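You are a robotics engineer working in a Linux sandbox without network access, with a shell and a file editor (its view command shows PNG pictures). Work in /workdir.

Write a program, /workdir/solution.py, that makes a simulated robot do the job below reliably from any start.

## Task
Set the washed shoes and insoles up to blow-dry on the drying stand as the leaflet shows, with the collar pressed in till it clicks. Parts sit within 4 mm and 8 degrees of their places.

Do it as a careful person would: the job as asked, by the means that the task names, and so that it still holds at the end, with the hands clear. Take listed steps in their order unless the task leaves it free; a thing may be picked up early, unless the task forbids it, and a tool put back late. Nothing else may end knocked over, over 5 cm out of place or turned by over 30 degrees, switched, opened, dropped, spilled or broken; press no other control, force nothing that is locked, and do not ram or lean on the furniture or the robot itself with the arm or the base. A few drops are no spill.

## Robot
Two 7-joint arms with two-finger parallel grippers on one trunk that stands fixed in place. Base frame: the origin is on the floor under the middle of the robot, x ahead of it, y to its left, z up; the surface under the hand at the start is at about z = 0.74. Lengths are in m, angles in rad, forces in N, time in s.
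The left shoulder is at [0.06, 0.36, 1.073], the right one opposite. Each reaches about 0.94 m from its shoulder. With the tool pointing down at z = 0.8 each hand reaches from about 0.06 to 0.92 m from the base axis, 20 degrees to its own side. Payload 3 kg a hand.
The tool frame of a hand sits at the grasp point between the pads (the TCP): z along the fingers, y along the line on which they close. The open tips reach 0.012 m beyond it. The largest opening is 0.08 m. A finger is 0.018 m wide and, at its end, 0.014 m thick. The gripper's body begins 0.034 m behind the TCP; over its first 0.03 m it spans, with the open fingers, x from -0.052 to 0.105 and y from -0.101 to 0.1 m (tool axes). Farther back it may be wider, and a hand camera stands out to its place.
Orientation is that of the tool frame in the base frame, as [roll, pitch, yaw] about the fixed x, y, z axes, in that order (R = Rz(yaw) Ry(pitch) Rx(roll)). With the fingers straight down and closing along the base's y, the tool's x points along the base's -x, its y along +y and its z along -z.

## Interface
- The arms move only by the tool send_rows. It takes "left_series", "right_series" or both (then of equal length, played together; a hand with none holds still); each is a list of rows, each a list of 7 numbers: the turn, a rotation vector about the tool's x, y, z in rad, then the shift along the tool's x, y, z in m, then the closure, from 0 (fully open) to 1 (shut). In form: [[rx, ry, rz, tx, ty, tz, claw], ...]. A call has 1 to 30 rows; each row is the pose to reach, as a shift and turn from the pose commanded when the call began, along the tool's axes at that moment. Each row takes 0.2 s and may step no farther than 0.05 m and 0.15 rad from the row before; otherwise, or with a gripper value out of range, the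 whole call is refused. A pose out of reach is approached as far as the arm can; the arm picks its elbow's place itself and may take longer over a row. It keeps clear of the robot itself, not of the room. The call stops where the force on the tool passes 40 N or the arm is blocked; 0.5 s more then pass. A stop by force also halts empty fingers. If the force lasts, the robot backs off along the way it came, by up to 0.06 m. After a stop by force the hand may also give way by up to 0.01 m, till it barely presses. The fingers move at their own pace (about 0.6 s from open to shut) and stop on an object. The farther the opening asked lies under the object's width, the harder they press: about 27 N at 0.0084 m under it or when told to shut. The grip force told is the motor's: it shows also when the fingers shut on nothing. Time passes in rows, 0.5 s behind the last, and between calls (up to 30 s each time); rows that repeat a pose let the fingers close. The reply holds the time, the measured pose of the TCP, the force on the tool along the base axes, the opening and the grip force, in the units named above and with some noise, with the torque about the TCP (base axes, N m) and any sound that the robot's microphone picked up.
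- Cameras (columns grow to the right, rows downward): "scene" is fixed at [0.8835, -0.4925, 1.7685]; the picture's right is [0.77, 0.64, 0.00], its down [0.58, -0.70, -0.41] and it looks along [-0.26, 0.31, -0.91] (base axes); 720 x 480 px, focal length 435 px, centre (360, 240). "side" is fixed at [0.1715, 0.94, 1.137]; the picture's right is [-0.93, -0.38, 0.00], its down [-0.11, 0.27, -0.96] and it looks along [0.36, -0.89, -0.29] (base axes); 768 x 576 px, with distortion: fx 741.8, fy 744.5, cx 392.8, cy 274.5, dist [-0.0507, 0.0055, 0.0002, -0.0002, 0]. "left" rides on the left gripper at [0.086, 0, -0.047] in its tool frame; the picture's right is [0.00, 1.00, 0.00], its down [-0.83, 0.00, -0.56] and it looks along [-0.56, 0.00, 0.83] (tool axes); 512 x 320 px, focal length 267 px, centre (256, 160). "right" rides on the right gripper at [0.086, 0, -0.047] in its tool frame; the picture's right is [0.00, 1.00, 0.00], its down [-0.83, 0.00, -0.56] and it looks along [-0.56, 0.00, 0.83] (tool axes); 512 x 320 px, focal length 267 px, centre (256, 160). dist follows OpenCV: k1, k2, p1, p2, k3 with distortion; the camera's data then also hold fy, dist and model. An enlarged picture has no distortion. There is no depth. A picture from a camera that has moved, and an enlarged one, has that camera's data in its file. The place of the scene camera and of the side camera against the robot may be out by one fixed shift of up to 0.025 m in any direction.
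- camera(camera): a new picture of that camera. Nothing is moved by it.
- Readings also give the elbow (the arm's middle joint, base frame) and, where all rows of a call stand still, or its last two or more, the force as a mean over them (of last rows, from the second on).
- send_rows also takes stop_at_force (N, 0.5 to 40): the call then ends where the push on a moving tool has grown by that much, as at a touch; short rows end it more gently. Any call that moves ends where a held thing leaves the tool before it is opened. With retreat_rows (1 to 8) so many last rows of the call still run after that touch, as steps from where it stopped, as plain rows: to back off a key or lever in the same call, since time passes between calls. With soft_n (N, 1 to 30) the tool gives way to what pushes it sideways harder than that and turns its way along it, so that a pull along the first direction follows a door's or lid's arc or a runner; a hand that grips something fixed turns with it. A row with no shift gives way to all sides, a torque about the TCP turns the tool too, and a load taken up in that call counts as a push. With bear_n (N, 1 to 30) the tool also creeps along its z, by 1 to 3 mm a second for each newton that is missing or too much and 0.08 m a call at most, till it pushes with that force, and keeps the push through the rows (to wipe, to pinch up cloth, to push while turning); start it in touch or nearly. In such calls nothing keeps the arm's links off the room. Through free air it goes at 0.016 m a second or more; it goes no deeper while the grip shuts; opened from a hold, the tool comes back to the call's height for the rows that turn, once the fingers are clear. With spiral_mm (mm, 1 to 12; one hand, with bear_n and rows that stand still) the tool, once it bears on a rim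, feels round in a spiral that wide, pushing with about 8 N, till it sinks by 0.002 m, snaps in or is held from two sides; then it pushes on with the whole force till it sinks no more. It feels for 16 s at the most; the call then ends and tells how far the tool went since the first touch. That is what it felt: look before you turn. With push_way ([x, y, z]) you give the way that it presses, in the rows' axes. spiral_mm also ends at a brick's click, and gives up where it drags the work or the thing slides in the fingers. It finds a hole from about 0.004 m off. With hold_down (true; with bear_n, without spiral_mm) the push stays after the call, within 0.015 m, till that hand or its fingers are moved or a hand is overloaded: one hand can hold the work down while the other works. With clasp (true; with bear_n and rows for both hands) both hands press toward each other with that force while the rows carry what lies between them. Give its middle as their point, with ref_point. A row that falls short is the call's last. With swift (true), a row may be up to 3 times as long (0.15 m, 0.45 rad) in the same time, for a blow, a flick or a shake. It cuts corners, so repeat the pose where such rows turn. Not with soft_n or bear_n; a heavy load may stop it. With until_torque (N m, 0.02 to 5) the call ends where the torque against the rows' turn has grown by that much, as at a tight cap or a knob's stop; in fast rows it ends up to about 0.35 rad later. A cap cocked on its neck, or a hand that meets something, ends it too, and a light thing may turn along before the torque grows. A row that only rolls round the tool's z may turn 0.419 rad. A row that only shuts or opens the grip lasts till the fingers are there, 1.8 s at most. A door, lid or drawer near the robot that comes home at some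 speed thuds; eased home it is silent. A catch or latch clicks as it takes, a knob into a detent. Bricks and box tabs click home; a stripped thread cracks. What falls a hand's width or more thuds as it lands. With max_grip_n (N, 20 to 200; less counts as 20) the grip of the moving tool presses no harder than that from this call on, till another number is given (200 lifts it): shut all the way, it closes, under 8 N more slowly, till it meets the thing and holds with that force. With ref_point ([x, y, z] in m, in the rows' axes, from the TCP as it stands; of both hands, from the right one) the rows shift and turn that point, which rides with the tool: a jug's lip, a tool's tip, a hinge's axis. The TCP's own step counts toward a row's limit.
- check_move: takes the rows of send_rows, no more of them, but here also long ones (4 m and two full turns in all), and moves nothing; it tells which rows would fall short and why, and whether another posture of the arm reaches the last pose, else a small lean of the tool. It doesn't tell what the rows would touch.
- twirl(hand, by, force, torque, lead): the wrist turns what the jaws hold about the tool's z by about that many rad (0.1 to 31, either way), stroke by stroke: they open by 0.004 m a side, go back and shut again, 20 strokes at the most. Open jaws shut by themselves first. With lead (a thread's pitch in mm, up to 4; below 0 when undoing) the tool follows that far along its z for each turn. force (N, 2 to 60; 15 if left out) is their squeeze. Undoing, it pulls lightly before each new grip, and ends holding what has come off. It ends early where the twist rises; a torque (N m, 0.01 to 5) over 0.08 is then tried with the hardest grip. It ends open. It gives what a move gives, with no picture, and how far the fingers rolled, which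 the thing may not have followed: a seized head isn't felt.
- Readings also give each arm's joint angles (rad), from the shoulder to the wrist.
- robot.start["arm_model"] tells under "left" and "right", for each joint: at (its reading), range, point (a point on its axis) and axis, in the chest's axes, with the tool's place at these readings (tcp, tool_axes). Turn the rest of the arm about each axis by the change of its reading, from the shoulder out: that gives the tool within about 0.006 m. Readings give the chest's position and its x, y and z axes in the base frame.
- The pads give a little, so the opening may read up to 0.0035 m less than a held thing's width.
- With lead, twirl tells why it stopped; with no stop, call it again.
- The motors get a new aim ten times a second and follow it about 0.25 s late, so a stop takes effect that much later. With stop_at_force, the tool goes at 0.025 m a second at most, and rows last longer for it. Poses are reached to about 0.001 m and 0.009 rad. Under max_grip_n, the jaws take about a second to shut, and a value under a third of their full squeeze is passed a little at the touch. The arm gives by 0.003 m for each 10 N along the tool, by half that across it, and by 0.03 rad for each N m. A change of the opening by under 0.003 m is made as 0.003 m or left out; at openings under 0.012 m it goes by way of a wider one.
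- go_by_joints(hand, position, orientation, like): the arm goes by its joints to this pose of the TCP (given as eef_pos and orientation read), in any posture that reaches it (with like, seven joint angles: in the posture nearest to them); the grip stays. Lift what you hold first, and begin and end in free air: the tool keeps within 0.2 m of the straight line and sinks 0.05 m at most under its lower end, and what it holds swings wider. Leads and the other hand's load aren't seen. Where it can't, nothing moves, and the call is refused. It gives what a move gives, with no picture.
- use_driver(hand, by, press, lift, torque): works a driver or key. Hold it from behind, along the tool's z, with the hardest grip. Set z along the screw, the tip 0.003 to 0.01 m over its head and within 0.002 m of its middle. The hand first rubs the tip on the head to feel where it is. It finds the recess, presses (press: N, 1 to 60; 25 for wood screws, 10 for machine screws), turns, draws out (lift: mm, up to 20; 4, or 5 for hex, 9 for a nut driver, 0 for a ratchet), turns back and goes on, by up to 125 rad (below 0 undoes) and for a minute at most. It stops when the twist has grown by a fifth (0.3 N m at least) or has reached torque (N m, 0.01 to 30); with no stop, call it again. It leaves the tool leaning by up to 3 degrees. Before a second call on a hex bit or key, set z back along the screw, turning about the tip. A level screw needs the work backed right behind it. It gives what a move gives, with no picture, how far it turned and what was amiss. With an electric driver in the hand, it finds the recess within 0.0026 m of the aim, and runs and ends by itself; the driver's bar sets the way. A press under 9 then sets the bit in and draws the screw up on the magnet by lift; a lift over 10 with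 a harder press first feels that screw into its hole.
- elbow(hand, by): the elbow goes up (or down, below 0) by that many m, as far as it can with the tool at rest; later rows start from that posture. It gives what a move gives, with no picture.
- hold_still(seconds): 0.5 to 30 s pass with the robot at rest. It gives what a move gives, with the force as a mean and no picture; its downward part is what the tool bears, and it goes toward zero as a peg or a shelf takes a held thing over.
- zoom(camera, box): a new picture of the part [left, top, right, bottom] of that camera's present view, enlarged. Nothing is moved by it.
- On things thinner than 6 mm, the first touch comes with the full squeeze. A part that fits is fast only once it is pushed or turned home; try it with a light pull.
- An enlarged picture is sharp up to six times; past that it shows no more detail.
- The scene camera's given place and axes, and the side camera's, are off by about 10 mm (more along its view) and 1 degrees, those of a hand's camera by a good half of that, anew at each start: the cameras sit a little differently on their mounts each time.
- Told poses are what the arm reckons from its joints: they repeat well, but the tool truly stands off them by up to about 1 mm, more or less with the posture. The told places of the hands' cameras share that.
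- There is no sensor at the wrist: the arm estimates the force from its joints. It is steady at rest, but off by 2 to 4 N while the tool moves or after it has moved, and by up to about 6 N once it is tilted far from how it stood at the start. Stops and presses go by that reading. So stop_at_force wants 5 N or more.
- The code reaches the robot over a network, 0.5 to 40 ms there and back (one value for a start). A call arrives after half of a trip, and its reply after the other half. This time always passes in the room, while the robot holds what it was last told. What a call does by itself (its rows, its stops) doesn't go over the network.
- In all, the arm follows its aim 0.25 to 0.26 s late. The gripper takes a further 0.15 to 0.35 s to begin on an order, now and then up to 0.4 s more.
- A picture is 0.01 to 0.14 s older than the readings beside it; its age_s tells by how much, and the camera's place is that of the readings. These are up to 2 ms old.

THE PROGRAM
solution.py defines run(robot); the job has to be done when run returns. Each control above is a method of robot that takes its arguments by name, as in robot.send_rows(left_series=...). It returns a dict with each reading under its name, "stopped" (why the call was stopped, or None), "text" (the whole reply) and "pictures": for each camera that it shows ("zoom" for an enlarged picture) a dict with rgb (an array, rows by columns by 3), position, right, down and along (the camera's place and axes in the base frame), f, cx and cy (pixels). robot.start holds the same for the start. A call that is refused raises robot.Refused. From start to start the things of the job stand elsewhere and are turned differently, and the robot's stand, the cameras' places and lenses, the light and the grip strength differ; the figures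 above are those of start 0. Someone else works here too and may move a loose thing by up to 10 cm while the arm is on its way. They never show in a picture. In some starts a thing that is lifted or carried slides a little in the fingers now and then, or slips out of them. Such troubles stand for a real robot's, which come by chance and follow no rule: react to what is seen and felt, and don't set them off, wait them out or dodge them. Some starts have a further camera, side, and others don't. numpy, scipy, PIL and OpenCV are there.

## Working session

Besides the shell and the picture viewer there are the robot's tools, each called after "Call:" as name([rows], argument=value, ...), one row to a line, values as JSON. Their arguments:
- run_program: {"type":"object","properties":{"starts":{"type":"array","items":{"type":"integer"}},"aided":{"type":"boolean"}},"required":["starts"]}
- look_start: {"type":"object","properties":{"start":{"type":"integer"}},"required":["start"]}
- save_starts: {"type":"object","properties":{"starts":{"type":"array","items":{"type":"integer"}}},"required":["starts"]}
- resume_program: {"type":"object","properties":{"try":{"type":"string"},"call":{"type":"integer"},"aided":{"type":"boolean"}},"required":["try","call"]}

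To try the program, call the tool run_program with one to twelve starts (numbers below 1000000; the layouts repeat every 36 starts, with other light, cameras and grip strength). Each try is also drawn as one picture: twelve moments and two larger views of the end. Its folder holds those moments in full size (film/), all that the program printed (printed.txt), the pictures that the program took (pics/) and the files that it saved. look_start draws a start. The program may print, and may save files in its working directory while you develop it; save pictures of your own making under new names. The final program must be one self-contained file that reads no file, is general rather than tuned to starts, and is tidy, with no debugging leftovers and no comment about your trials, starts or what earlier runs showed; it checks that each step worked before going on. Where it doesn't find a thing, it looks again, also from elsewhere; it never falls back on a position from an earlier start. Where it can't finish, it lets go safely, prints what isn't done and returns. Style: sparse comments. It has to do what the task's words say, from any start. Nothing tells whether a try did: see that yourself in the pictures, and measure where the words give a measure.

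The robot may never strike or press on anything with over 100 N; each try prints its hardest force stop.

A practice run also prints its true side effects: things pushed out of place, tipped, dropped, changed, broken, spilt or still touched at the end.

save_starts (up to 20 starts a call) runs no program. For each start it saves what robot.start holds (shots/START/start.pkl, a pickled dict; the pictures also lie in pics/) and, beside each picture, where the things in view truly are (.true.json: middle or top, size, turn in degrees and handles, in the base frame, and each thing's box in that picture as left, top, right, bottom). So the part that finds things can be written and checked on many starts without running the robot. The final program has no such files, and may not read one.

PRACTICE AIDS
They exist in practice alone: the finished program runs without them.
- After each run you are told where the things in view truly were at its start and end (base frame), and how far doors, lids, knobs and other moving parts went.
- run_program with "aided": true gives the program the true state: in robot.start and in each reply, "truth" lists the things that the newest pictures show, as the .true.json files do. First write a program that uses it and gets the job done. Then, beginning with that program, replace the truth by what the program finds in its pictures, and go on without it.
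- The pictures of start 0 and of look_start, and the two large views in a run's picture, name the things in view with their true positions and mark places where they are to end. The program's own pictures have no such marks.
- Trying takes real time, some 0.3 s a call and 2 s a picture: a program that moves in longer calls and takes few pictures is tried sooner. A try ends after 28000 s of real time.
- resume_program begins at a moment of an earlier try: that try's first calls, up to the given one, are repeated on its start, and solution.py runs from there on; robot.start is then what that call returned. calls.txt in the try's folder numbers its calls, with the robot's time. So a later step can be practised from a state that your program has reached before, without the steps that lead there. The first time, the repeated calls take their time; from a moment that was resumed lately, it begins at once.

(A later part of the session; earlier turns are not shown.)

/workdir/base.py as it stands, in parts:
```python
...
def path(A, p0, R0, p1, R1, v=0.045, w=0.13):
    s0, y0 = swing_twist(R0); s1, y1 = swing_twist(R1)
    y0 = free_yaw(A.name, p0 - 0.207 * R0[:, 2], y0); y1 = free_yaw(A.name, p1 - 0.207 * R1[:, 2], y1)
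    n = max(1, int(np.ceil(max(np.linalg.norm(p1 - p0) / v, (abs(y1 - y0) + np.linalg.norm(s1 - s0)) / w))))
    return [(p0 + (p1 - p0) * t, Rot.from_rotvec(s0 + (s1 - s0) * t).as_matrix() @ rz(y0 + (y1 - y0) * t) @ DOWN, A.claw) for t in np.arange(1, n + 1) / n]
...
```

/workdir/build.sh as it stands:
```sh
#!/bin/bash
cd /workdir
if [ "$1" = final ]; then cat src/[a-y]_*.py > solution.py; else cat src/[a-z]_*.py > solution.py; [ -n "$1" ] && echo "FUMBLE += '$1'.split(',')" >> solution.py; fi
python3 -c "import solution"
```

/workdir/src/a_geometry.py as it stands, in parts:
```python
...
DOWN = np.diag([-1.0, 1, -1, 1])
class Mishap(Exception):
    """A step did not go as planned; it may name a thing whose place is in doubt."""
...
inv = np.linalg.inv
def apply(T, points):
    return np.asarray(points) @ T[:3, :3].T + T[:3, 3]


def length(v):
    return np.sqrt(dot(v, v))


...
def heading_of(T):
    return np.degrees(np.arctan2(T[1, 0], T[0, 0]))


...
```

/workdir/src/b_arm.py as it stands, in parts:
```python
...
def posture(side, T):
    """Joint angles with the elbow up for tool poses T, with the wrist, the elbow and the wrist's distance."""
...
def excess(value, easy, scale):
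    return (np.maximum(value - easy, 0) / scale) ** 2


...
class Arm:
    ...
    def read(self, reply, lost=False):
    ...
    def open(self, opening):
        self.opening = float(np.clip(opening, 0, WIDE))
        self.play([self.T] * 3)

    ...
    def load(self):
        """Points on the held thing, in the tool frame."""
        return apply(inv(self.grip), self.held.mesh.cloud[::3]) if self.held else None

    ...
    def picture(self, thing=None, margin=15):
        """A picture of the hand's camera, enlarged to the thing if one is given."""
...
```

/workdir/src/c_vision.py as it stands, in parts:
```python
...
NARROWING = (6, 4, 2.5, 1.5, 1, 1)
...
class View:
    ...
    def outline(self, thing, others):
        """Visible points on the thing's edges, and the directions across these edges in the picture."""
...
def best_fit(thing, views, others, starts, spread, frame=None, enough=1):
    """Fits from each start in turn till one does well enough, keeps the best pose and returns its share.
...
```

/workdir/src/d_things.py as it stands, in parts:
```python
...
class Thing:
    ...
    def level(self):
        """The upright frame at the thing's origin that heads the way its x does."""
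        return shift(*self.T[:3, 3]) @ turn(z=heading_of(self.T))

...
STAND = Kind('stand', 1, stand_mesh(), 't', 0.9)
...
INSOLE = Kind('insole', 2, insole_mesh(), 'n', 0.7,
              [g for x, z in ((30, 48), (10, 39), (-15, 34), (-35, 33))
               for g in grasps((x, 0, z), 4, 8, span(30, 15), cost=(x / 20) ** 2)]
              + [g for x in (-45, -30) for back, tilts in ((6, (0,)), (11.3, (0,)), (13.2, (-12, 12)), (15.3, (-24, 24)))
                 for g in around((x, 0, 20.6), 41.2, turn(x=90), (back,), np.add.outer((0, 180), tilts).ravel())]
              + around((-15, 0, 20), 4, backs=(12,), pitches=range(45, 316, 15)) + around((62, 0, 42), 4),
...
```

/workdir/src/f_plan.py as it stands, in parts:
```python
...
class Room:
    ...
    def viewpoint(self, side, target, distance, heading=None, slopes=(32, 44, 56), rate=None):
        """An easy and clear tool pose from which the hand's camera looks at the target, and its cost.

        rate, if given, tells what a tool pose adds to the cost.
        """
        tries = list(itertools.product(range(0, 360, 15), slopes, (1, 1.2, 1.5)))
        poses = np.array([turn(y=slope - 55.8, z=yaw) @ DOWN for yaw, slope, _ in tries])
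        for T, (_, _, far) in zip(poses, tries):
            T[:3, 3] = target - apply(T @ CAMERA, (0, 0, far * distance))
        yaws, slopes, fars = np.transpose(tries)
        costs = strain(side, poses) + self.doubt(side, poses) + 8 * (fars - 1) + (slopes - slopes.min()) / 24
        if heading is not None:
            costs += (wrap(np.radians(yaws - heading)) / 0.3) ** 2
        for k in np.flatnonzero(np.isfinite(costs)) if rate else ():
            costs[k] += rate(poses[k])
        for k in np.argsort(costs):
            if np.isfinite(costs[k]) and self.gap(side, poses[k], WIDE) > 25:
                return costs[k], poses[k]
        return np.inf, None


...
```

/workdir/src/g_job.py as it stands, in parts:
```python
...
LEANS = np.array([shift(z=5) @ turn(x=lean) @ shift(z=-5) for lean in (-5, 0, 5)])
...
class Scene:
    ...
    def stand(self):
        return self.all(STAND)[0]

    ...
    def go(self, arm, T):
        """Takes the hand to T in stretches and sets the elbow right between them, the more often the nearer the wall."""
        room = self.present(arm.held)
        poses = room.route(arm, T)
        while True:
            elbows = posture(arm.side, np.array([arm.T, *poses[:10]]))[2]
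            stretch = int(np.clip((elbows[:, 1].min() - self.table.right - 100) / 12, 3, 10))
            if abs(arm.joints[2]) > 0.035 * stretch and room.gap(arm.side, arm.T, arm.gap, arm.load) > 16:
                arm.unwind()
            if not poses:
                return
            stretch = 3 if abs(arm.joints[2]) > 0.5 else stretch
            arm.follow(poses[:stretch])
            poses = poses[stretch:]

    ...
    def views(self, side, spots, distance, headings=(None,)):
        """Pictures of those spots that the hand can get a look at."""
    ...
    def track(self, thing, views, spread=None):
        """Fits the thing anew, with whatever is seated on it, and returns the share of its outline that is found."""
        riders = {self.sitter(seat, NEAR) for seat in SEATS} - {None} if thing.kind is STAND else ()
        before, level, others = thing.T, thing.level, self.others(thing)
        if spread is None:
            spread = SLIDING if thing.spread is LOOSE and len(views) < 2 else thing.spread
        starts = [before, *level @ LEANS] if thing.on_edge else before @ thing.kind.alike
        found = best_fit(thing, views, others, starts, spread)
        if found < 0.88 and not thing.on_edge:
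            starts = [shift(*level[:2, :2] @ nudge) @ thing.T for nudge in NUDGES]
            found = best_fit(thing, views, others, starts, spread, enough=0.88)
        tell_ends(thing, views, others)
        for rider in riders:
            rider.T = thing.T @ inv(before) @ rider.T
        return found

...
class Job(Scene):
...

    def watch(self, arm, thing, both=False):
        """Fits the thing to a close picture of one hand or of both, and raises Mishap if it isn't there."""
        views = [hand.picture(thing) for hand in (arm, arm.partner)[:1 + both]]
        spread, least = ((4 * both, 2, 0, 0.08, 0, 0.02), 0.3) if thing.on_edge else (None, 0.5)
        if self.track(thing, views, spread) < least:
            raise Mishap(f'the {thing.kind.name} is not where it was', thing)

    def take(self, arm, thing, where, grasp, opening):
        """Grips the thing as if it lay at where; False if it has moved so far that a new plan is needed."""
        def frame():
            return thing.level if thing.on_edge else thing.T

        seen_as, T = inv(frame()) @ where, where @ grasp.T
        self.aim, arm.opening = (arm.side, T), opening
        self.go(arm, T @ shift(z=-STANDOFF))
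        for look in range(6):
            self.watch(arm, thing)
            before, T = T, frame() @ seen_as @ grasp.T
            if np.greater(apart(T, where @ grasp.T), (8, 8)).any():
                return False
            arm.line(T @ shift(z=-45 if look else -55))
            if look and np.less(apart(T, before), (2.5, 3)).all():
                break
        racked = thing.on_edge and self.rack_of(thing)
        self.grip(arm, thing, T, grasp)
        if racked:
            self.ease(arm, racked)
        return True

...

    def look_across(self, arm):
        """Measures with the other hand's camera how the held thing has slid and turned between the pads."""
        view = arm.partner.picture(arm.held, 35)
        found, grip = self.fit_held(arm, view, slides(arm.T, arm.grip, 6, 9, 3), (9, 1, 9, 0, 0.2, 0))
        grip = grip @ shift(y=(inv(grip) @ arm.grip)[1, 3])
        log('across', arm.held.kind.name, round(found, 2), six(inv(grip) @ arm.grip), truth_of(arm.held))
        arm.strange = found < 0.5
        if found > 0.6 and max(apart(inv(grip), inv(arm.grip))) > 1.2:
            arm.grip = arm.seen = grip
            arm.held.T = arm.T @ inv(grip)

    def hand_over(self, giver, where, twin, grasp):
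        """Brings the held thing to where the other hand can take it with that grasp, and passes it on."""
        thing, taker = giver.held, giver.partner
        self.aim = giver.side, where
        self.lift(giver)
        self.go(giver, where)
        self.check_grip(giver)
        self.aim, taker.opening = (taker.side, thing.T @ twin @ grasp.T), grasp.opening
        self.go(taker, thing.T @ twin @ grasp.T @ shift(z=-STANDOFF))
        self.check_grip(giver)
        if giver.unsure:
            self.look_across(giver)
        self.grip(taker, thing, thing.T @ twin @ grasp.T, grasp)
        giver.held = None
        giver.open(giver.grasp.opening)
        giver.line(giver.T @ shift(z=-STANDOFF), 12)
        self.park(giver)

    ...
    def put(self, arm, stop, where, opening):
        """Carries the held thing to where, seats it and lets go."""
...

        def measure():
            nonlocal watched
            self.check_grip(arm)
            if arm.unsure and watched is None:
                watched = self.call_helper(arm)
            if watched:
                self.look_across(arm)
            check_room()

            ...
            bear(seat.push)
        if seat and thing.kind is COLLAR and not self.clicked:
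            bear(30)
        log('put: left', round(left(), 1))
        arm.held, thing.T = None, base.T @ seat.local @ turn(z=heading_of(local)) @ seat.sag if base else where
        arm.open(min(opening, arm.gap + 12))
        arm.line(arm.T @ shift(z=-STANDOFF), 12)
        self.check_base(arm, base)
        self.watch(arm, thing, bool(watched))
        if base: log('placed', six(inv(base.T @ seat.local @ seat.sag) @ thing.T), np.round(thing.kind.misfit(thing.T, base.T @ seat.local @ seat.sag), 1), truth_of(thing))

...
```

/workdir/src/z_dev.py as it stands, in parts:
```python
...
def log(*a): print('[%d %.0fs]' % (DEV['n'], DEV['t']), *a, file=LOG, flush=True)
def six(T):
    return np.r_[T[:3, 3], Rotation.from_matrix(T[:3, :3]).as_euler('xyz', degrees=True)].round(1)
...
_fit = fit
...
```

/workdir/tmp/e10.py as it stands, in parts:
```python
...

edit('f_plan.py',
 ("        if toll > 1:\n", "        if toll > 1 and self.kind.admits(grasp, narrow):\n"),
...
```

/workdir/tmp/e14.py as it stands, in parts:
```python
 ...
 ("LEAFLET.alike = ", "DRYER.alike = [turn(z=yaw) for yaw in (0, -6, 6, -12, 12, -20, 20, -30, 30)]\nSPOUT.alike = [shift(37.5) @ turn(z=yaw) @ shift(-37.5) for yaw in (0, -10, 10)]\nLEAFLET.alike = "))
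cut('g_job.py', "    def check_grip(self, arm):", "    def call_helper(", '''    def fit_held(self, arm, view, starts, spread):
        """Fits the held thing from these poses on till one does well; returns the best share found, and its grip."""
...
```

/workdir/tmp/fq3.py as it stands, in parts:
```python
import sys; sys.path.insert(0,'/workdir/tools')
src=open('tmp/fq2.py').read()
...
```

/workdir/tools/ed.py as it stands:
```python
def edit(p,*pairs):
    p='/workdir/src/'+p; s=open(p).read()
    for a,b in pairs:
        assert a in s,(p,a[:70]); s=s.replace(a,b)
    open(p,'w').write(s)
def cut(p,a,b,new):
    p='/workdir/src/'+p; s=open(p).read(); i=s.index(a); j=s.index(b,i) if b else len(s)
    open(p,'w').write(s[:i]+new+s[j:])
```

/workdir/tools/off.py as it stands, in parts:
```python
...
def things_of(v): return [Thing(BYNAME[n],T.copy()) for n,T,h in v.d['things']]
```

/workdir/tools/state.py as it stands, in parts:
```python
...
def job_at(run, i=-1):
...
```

```bash
cd /workdir; cat > tmp/iy.py <<'EOF'
import glob,re
for d in sorted(glob.glob('runs/04[0-9]_*')+glob.glob('runs/039_*')):
    try: L=open(d+'/log.txt').read().split('\n')
    except Exception: continue
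    g=put=None; ac=[]; touch=''
    for i,l in enumerate(L):
        if 'TAKE' in l: g=l.split('grasp')[1].split(']')[0].replace('[','').split() if 'insole' in l else None; ac=[]
        if not g: continue
        if 'PUT' in l: put=l.split('PUT')[1].split(']')[0].replace('[','').split()
        if 'across' in l: ac.append(l.split('insole')[1].split(']')[0].replace('[','').split())
        if 'touch: left' in l: touch=l.split()[-1]
        if 'placed' in l:
            p=l.split('placed')[1].split(']')[0].replace('[','').split()
            print(d[5:].replace('start',''),'x',p[0].rjust(5),'g',g[0],g[4],g[5],'z',put[2],'lean',put[3],'touch',touch,'ac',[(a[1],a[5]) for a in ac][-2:])
EOF
python3 tmp/iy.py | sort -k3,3g | cut -c1-120
```

```text
039_48 x  -6.3 g -35. 0. 0. z 24.3 lean 15. touch 10.5 ac [('0.3', '-0.2'), ('0.4', '0.1')]
039_57 x  -3.3 g 30. -15. 180. z 12. lean 3. touch -1.5 ac [('4.9', '-0.4')]
042_50 x  -2.2 g 10. 0. 0. z 12.1 lean 6. touch 0.4 ac [('-0.3', '-0.5'), ('-0.7', '-0.6')]
039_51 x   -2. g -15. 0. 0. z 12.1 lean -6. touch 3.0 ac [('-0.5', '0.1'), ('0.4', '-0.1')]
039_49 x  -1.9 g -15. 0. 0. z 18.8 lean 9. touch -0.5 ac [('-0.2', '-0.4'), ('-0.2', '-0.5')]
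042_37 x  -1.7 g 30. 0. 0. z 18.8 lean 9. touch 0.6 ac [('-1.7', '0.2'), ('0.2', '-0.')]
042_44 x  -1.6 g -15. 0. 0. z 12.1 lean -6. touch 1.0 ac [('0.5', '-0.5'), ('0.4', '-0.5')]
039_57 x  -1.4 g -15. 0. 0. z 12.1 lean -6. touch 2.0 ac [('-1.4', '-0.5'), ('0.', '-0.1')]
042_45 x  -1.2 g -15. 0. 0. z 12. lean -0. touch 0.1 ac [('0.2', '0.1'), ('0.6', '0.2')]
042_44 x   -1. g 10. 0. 0. z 12.1 lean 6. touch 0.3 ac [('-1.9', '-0.3'), ('0.3', '-0.1')]
039_49 x  -0.9 g 10. 15. 180. z 12.1 lean -6. touch 0.1 ac [('-2.2', '0.'), ('0.1', '-0.1')]
042_47 x  -0.9 g -15. 0. 0. z 12.1 lean -6. touch 2.4 ac [('-1.1', '-0.3'), ('0.2', '-0.1')]
042_36 x  -0.7 g -15. 15. 180. z 12. lean 3. touch 0.5 ac [('0.9', '0.3'), ('1.1', '0.4')]
039_49 x  -0.6 g 10. 0. 0. z 10. lean 0. touch 4.6 ac [('-0.3', '-0.3'), ('0.', '-0.9')]
041_55 x  -0.6 g 30. 0. 0. z 12.1 lean 6. touch 0.0 ac [('-0.5', '-0.2'), ('0.5', '-0.')]
042_38 x  -0.6 g 30. 0. 0. z 12.1 lean 6. touch 0.6 ac [('-1.5', '-0.9'), ('1.2', '0.5')]
039_57 x  -0.4 g 30. 15. 180. z 12.1 lean 6. touch 0.6 ac [('-7.6', '-0.7'), ('7.3', '0.4')]
041_49 x  -0.4 g -15. 0. 0. z 12.1 lean -6. touch 1.9 ac [('-0.3', '-0.4'), ('-0.7', '-0.5')]
041_55 x  -0.4 g 10. 15. 0. z 12.1 lean -6. touch 1.1 ac [('0.4', '0.'), ('-0.1', '-0.1')]
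042_36 x  -0.4 g -15. 0. 0. z 12.1 lean -6. touch -0.1 ac [('-1.6', '-0.'), ('-0.1', '-0.')]
042_55 x  -0.3 g 10. 15. 0. z 12.1 lean -6. touch -0.2 ac [('0.5', '-0.3'), ('1.1', '-0.5')]
041_57 x  -0.1 g -15. 0. 0. z 12.1 lean -6. touch 1.6 ac [('-2.6', '-0.3'), ('0.3', '-0.2')]
042_50 x  -0.1 g 30. 15. 0. z 12. lean 3. touch -0.2 ac [('1.2', '-0.4')]
039_48 x    0. g 10. 0. 0. z 12.1 lean 6. touch 0.2 ac [('-0.2', '0.'), ('-0.', '-0.')]
041_48 x    0. g 10. 0. 0. z 12.1 lean 6. touch -0.1 ac []
042_55 x    0. g 30. 0. 0. z 12.1 lean 6. touch -0.5 ac [('1.4', '-0.2'), ('-0.2', '-0.')]
042_38 x   0.1 g -15. -15. 0. z 18.8 lean 9. touch 0.6 ac [('-2.4', '0.3'), ('1.5', '-0.8')]
042_40 x   0.2 g -15. -15. 0. z 12.1 lean 6. touch 0.6 ac [('-0.3', '-0.3'), ('-0.9', '-0.5')]
042_50 x   0.3 g -15. 0. 0. z 12. lean -3. touch 0.3 ac [('-2.6', '-0.3'), ('0.2', '0.')]
042_39 x   0.4 g -15. 0. 0. z 12.1 lean -6. touch 17.8 ac [('-0.', '-0.2'), ('0.3', '-0.2')]
042_42 x   0.4 g -35. 0. 0. z 22.2 lean 12. touch 0.5 ac [('-1.7', '0.7'), ('0.3', '-0.4')]
041_46 x   0.5 g -15. 0. 0. z 12.1 lean -6. touch 0.6 ac [('1.3', '0.'), ('0.1', '-0.')]
041_48 x   0.5 g -15. -15. 0. z 22.2 lean 12. touch 0.5 ac [('-0.6', '0.2'), ('1.4', '-0.3')]
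042_39 x   0.7 g 30. 15. 0. z 12. lean 3. touch 0.6 ac [('1.8', '-0.1')]
042_41 x   0.7 g -15. -15. 0. z 12. lean -3. touch 0.2 ac [('-0.2', '-0.2'), ('-0.7', '-0.3')]
041_46 x    1. g -15. 0. 0. z 12.1 lean 6. touch 0.3 ac [('-0.6', '-0.3'), ('-0.8', '-0.3')]
042_41 x    1. g 10. 0. 0. z 12.1 lean 6. touch 0.6 ac [('-0.6', '-0.'), ('-1.1', '-0.1')]
042_42 x    1. g 10. 0. 0. z 12.1 lean 6. touch 0.2 ac [('-1.6', '-0.1'), ('0.2', '0.1')]
041_43 x   1.1 g 10. -15. 0. z 12.1 lean 6. touch -0.1 ac [('-1.2', '0.2'), ('0.1', '0.2')]
042_47 x   1.1 g 10. 0. 0. z 12.1 lean 6. touch 0.6 ac [('-0.3', '-0.1'), ('-0.6', '-0.1')]
039_51 x   1.3 g -15. 0. 0. z 12.1 lean 6. touch 20.1 ac [('0.1', '-0.2'), ('-0.8', '-0.2')]
041_49 x   1.4 g -15. 0. 0. z 18.8 lean 9. touch 0.7 ac [('1.9', '-0.3'), ('-0.3', '0.')]
041_57 x   1.5 g 10. 0. 0. z 12.1 lean 6. touch 2.1 ac [('2.', '0.2'), ('1.', '0.1')]
042_40 x   1.7 g -15. -15. 0. z 12.1 lean 6. touch 0.3 ac [('-0.9', '-0.2'), ('-0.4', '-0.4')]
041_43 x   1.9 g -15. -15. 0. z 22.2 lean 12. touch -0.4 ac [('1.7', '0.1'), ('-0.', '-0.3')]
042_45 x   1.9 g 10. 0. 0. z 12.1 lean 6. touch -0.3 ac [('1.4', '0.'), ('0.3', '0.1')]
039_57 x   3.4 g 10. 0. 0. z 12.1 lean 6. touch -0.1 ac [('2.9', '0.1'), ('1.4', '0.2')]
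042_39 x   3.4 g 10. 0. 0. z 12.1 lean 6. touch -0.3 ac [('2.4', '-0.1'), ('0.1', '0.1')]
```

```bash
cd /workdir; cat > tmp/iz.py <<'EOF'
from tools.off import *
import sys,glob,re
S.log=lambda *a:None
rows=[]
for d in sorted(glob.glob('runs/04[0-9]_*')):
    try: D=pickle.load(open(d+'/views.pkl','rb'))
    except Exception: continue
    if not D: continue
    L=open(d+'/log.txt').read()
    tr=re.findall(r'TRUE insole \[(.*?)\]',L)
    if len(tr)!=2: continue
    st=[T for n,T,h in D[-1]['things'] if n=='stand']
    ty=[t for v in D[-8:] for t in v['truth'] or [] if t['name']=='drying stand']
    if not st or not ty: continue
    dl=(heading_of(st[0])-ty[-1]['yaw']+180)%360-180
    true={y:float(s.split()[0])+np.radians(dl)*y for s,y in zip(tr,(-102.4,102.4))}
    ns=[int(n) for n in re.findall(r'\[(\d+) \d+s\]  fit insole 2 q.*\n.*placed',L)]
    out={}
    for n in ns:
        arms,V=load(d[5:],lambda x:n-1<=x['n']<=n)
        v=V[-1]; th=things_of(v); stand=[t for t in th if t.kind is STAND][0]
        ins=[t for t in th if t.kind is INSOLE and abs(apply(inv(stand.T),t.middle)[0]+60)<15 and abs(abs(apply(inv(stand.T),t.middle)[1])-102)<8]
        t=min(ins,key=lambda t:length(t.middle-V[0].tool[:3,3]))
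        best_fit(t,V,[o for o in th if o is not t],[t.T,*t.level@LEANS],(4,2,0,0.08,0,0.02))
        a=(inv(stand.T)@t.T)[0,3]+60.3; y=np.sign((inv(stand.T)@t.T)[1,3])*102.4
        o=[x for x in th if x is not stand]
        q=S._fit(stand,[v],o,NARROWING,(2,0,0,0,0,0)); b=(inv(stand.T)@t.T)[0,3]+60.3
        out[y]=(true[y],a,b,q,len(v.outline(stand,o)[0]))
    for y,r in out.items(): rows.append(r); print(d[5:],y,np.round(r,1))
A=np.array(rows); print((A[:,1]-A[:,0]).std(),(A[:,2]-A[:,0]).std(),(A[:,2]-A[:,0]).mean(),A[:,0].std())
EOF
./py tmp/iz.py
```

```text
041_start43 102.4 [  0.8   1.9   0.8   0.7 115. ]
041_start43 -102.4 [  1.2   1.1   0.7   0.9 257. ]
041_start46 -102.4 [  0.3   1.    0.3   0.9 310. ]
041_start46 102.4 [ 0.   0.5  0.2  0.8 57. ]
041_start48 102.4 [ 1.1  0.5  0.4  1.  77. ]
041_start49 -102.4 [  0.6   1.4   1.    0.7 422. ]
041_start49 102.4 [-0.7 -0.3 -0.6  1.  73. ]
041_start55 102.4 [-0.5 -0.4 -0.8  0.9 67. ]
041_start55 -102.4 [ -0.1  -0.6  -1.6   0.9 342. ]
041_start57 102.4 [-2.1 -0.  -1.5  0.7 73. ]
041_start57 -102.4 [  1.8   1.5   0.2   0.9 145. ]
042_start36 -102.4 [-0.2 -0.7 -0.1  1.  71. ]
042_start36 102.4 [ -1.9  -0.4  -1.7   0.8 313. ]
042_start37 102.4 [-3.1 -1.7 -3.3  0.9 70. ]
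042_start38 102.4 [ -0.8   0.1  -0.8   0.9 103. ]
042_start38 -102.4 [ -0.2  -0.6  -1.3   0.8 218. ]
042_start39 102.4 [ 0.5  0.4  0.3  0.9 64. ]
042_start39 -102.4 [  2.4   0.7   1.2   0.9 134. ]
042_start40 102.4 [ 2.5  1.7  2.2  0.8 77. ]
042_start40 -102.4 [  1.3   0.2   0.5   0.9 277. ]
042_start41 102.4 [-0.2  0.7 -0.4  0.9 75. ]
042_start41 -102.4 [  0.    1.    0.1   0.9 280. ]
042_start42 102.4 [ 0.4  0.4 -0.6  0.9 60. ]
042_start42 -102.4 [ -0.5   1.   -1.    0.8 291. ]
042_start44 102.4 [ -0.2  -1.6   0.8   0.9 406. ]
042_start44 -102.4 [ 0.  -1.  -0.2  0.9 71. ]
042_start45 102.4 [ 0.6 -1.2 -0.1  0.9 68. ]
042_start45 -102.4 [  1.3   1.9   0.6   0.8 142. ]
042_start47 102.4 [-1.7 -0.9 -1.3  1.  70. ]
042_start47 -102.4 [  0.9   1.1   0.2   0.9 282. ]
042_start50 102.4 [-1.   0.3 -0.3  0.9 74. ]
042_start50 -102.4 [ -1.5  -0.1  -1.2   0.9 322. ]
042_start55 102.4 [ 0.7 -0.3  0.   0.8 68. ]
042_start55 -102.4 [  1.    0.   -0.3   0.9 343. ]
0.9953534821300304 0.6232032283746289 -0.3017895817609473 1.2181207652750008
```

```bash
cd /workdir; cat > tmp/e1.py <<'EOF'
import sys; sys.path.insert(0,'/workdir/tools')
from ed import *
cut('g_job.py', '    def watch(self', '    def take(self', '''    def watch(self, thing, views):
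        """Fits the thing to a close picture of one hand or of both, and raises Mishap if it isn't there."""
        spread, least = ((4 * (len(views) > 1), 2, 0, 0.08, 0, 0.02), 0.3) if thing.on_edge else (None, 0.5)
        if self.track(thing, views, spread) < least:
            raise Mishap(f'the {thing.kind.name} is not where it was', thing)

''')
edit('g_job.py', ("            self.watch(arm, thing)\n", "            self.watch(thing, [arm.picture(thing)])\n"),
("        self.watch(arm, thing, bool(watched))\n", "        self.watch(thing, [arm.picture(thing), side_view()] if watched else [arm.picture(thing)])\n"),
("    def look_across(self, arm):", "    def look_across(self, arm, view):"),
("        view = arm.partner.picture(arm.held, 35)\n", ""),
("            self.look_across(giver)\n", "            self.look_across(giver, taker.picture(thing, 35))\n"),
("                self.look_across(arm)\n", "                self.look_across(arm, side_view())\n"),
("""        def measure():
""", """        def side_view():
            \"\"\"The helper's picture. An insole is free along its slot, so the slot is measured in it as well.\"\"\"
            view = arm.partner.picture(thing, 35)
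            if thing.kind is INSOLE:
                self.track(base, [view], (2, 0, 0, 0, 0, 0))
            return view

        def measure():
"""),
("        if found < 0.88 and not thing.on_edge:\n", "        if found < 0.88 and spread[1] and not thing.on_edge:\n"))
EOF
python3 tmp/e1.py; ./build.sh; d=runs/042_start42; n=$(grep -m1 "LOOK" $d/log.txt | awk -F'[][ ]' '{print $2}'); awk -F'[][ ]' -v n=$n '$2>=n-32 && $2<=n+12' $d/log.txt | grep -vE "base shown|fit stand|regrip" | cut -c1-260
```

```text
[458 566s]  fit cartridge 1 q 0.99 [ 587.9 -269.1    0.     0.    -0.    68. ] moved 0.5 0.0
[464 574s]   open right 0 -> gap 0.0 F [-0.6  0.1  0.6] q [ 0.08  0.55  0.1   2.27  0.41  0.25 -1.42]
[465 575s]   open right 21.8 -> gap 22.0 F [-0.5  0.1  0.5] q [ 0.08  0.55  0.1   2.27  0.41  0.25 -1.42]
[465 575s] MISHAP the cartridge is not well between the fingers
[477 589s]  fit collar 3 q 0.95 [ 705.1 -269.7    0.     0.    -0.    52. ] moved 0.6 0.0
[477 589s] find cartridge 1.59 [ 525.2 -214.     0.     0.     0.  -108.9]
[482 602s]   unwind right None [ 0.72  0.24 -0.37  2.41  0.17  0.53  0.74] -> [ 0.32  0.22  0.01  2.42 -0.    0.52  0.87] off 0.3
[487 608s]   unwind right None [ 0.62  0.2  -0.34  2.83 -0.17 -0.3   0.22] -> [ 0.47  0.2  -0.15  2.84  0.   -0.3   0.07] off 0.4
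[490 612s]   rows {} F [-1.6  0.7 -0.4] gap 0.0796 STOP stopped in row 6 (right hand): the arm was blocked (forearm on something outside); the commanded pose is now the measured one []
[490 612s] LOOK the right arm did not get there: stopped in row 6 (right hand): the arm was blocked (forearm on something outside); the commanded pose is now the measured one
[491 612s] find cartridge 1.54 [ 526.3 -214.7    0.9    0.1   -1.1 -109.7]
[491 612s] plan cartridge 29.9 1 Stop
[491 612s] TAKE right cartridge grasp [   0.    0.   22.    0.  -10. -180.] opening 21.8 tool [ 526.4 -214.3   22.9   -0.1   -8.9   70.3]
[492 617s]   unwind right None [-0.89  0.35  0.99  2.64  0.14  0.17 -1.29] -> [ 0.04  0.19  0.18  2.57  0.92  0.32 -1.85] off 0.3
[494 618s]  fit cartridge 1 q 0.99 [ 526.2 -215.     0.9    0.1   -1.1 -108.9] moved 0.3 0.8
[496 620s]  fit cartridge 1 q 1.00 [ 525.8 -214.2    0.9    0.1   -1.1 -108.8] moved 0.8 0.1
[502 628s]   open right 0 -> gap 5.1 F [-0.2 -0.5 -0.2] q [ 0.21  0.47  0.12  2.43  0.44  0.17 -1.36]
```

```bash
cd /workdir; d=runs/042_start42; grep -nE "^ *(48[6-9]|49[0-2])\b" $d/calls.txt | cut -c1-400; cat > tmp/q.py <<'EOF'
from tools.state import *
job=job_at('042_start42'); print(vars(job.table))
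D=pickle.load(open('runs/042_start42/views.pkl','rb'))
for d in D:
    if 470<d['n']<495:
        j,w,e,s=posture(d['side'],d['T']); print(d['n'],d['side'],six(d['T']@DOWN),j.round(2),w.round(),e.round())
EOF
./py tmp/q.py
```

```text
486:486 606.7 s send_rows
487:487 607.9 s go_by_joints
488:488 607.9 s camera
489:489 610.1 s send_rows
490:490 612.1 s send_rows
491:491 612.1 s camera
492:492 616.8 s go_by_joints
{'front': np.float64(315.0), 'back': np.float64(1145.0), 'right': np.float64(-520.0), 'left': np.float64(760.0)}
474 right [ 740.1 -309.7  149.9    0.1  -24.1  164.9] [ 0.04  0.9   0.    1.11  0.12  1.53 -2.87] [ 741. -334.  373.] [ 359. -349.  464.]
477 right [ 723.9 -190.1  151.8   -0.2  -23.8 -149.7] [ 0.28  0.92  0.    1.08 -0.1   1.55 -3.37] [ 719. -171.  376.] [ 350. -277.  459.]
484 right [ 512.9 -202.5  115.9   -0.1    0.3  -45.5] [0.33 0.2  0.   2.47 0.01 0.48 1.12] [ 431. -231.  323.] [ 195. -313.  627.]
488 right [ 469.5 -229.5  100.2   -0.   -23.5   14.7] [ 0.34  0.19  0.    2.84  0.08 -0.3   0.  ] [ 312. -271.  255.] [ 194. -313.  627.]
491 right [ 505.7 -265.3  100.4    0.4  -19.5   68.7] [ 0.2   0.18  0.    2.6   0.76  0.32 -1.69] [ 404. -290.  299.] [ 195. -332.  629.]
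494 right [ 522.1 -226.8  106.6   -0.2   -8.8   70.3] [ 0.27  0.21  0.    2.52  0.27  0.34 -1.2 ] [ 423. -259.  306.] [ 202. -320.  625.]
```

```bash
cd /workdir; d=runs/042_start42; awk -F'[][ ]' '$2>=502 && $2<=535' $d/log.txt | grep -vE "base shown|fit stand|unwind" | cut -c1-200
```

```text
[502 628s]   open right 0 -> gap 5.1 F [-0.2 -0.5 -0.2] q [ 0.21  0.47  0.12  2.43  0.44  0.17 -1.36]
[503 628s]  grip cartridge q 0.91 delta [ 0.5 -0.1 -0.1  0.1 -0.8  0. ]
[503 628s] PUT [787.4  -4.1  18.    0.    0.  -90.2] tool [787.4  -3.6  40.4   0.1  -9.2  89.8] F [-0.2 -0.5 -0.2]
[508 633s] regrip 1.0 0.99 [ 0.5  0.  -0.5  0.  -1.2  0. ]
[508 633s] MISHAP the cartridge has turned too far in the fingers
[508 633s] plan cartridge 48.5 2 InHand
[508 633s] PUT [ 555.    0.    0.    0.    0. -120.] tool [555.2   0.4  22.4   0.1  -9.2  60. ] F [-1.1  0.5  0.1]
[511 639s] regrip 0.97 0.97 [ 0.1  0.  -0.  -0.  -0.3 -0.1]
[514 644s] across cartridge 0.88 [ 0.6 -0.  -0.4 -0.  -0.6 -0. ] truth-est [ 0.6  0.  -0.4] tilt 0/0
[519 651s] regrip 0.87 0.86 [ 0.   0.1 -0.   0.  -0.   0. ]
[520 651s] across cartridge 0.87 [ 1.4  0.  -0.4 -0.  -0.2 -0. ] truth-est [ 0.4 -0.4 -0.3] tilt 0/0
[525 658s]   rows {'stop_at_force': 7} F [-0.2  0.6  0. ] gap 0.0051 STOP stopped in row 2 (right hand): FORCE []
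[525 658s] touch: left 1.1
[525 658s] put: left 1.1
[526 659s]   open right 17.1 -> gap 17.0 F [-0.2  0.5  0.1] q [ 0.68  0.67 -0.04  2.03  0.28  0.3  -0.66]
[529 662s]  fit cartridge 2 q 0.88 [ 555.9    0.9   -0.    -0.     0.  -119.9] moved 1.3 0.1
[529 662s] plan cartridge 36.1 1 Stop
[530 665s] TAKE right cartridge grasp [  0.   0.  22.   0. -10.   0.] opening 21.8 tool [555.9   0.9  22.    0.  -10.   60.1]
[532 667s]  fit cartridge 1 q 0.99 [ 556.2    1.5    0.    -0.     0.  -120. ] moved 0.7 0.1
[534 668s]  fit cartridge 1 q 1.00 [ 556.5    1.8    0.    -0.     0.  -119.9] moved 0.4 0.0
```

```bash
cd /workdir; cat > tmp/e1.py <<'EOF'
import sys; sys.path.insert(0,'/workdir/tools')
from ed import *
edit('g_job.py', ("self.table.right - 100) / 12, 3, 10))", "self.table.right - 110) / 18, 3, 10))"))
edit('f_plan.py', ("""        if heading is not None:
""", """        costs += excess(0.1, posture(side, poses)[0][:, 5], 0.2)
        if heading is not None:
"""))
EOF
python3 tmp/e1.py; ./build.sh
```

```text
(no output)
```

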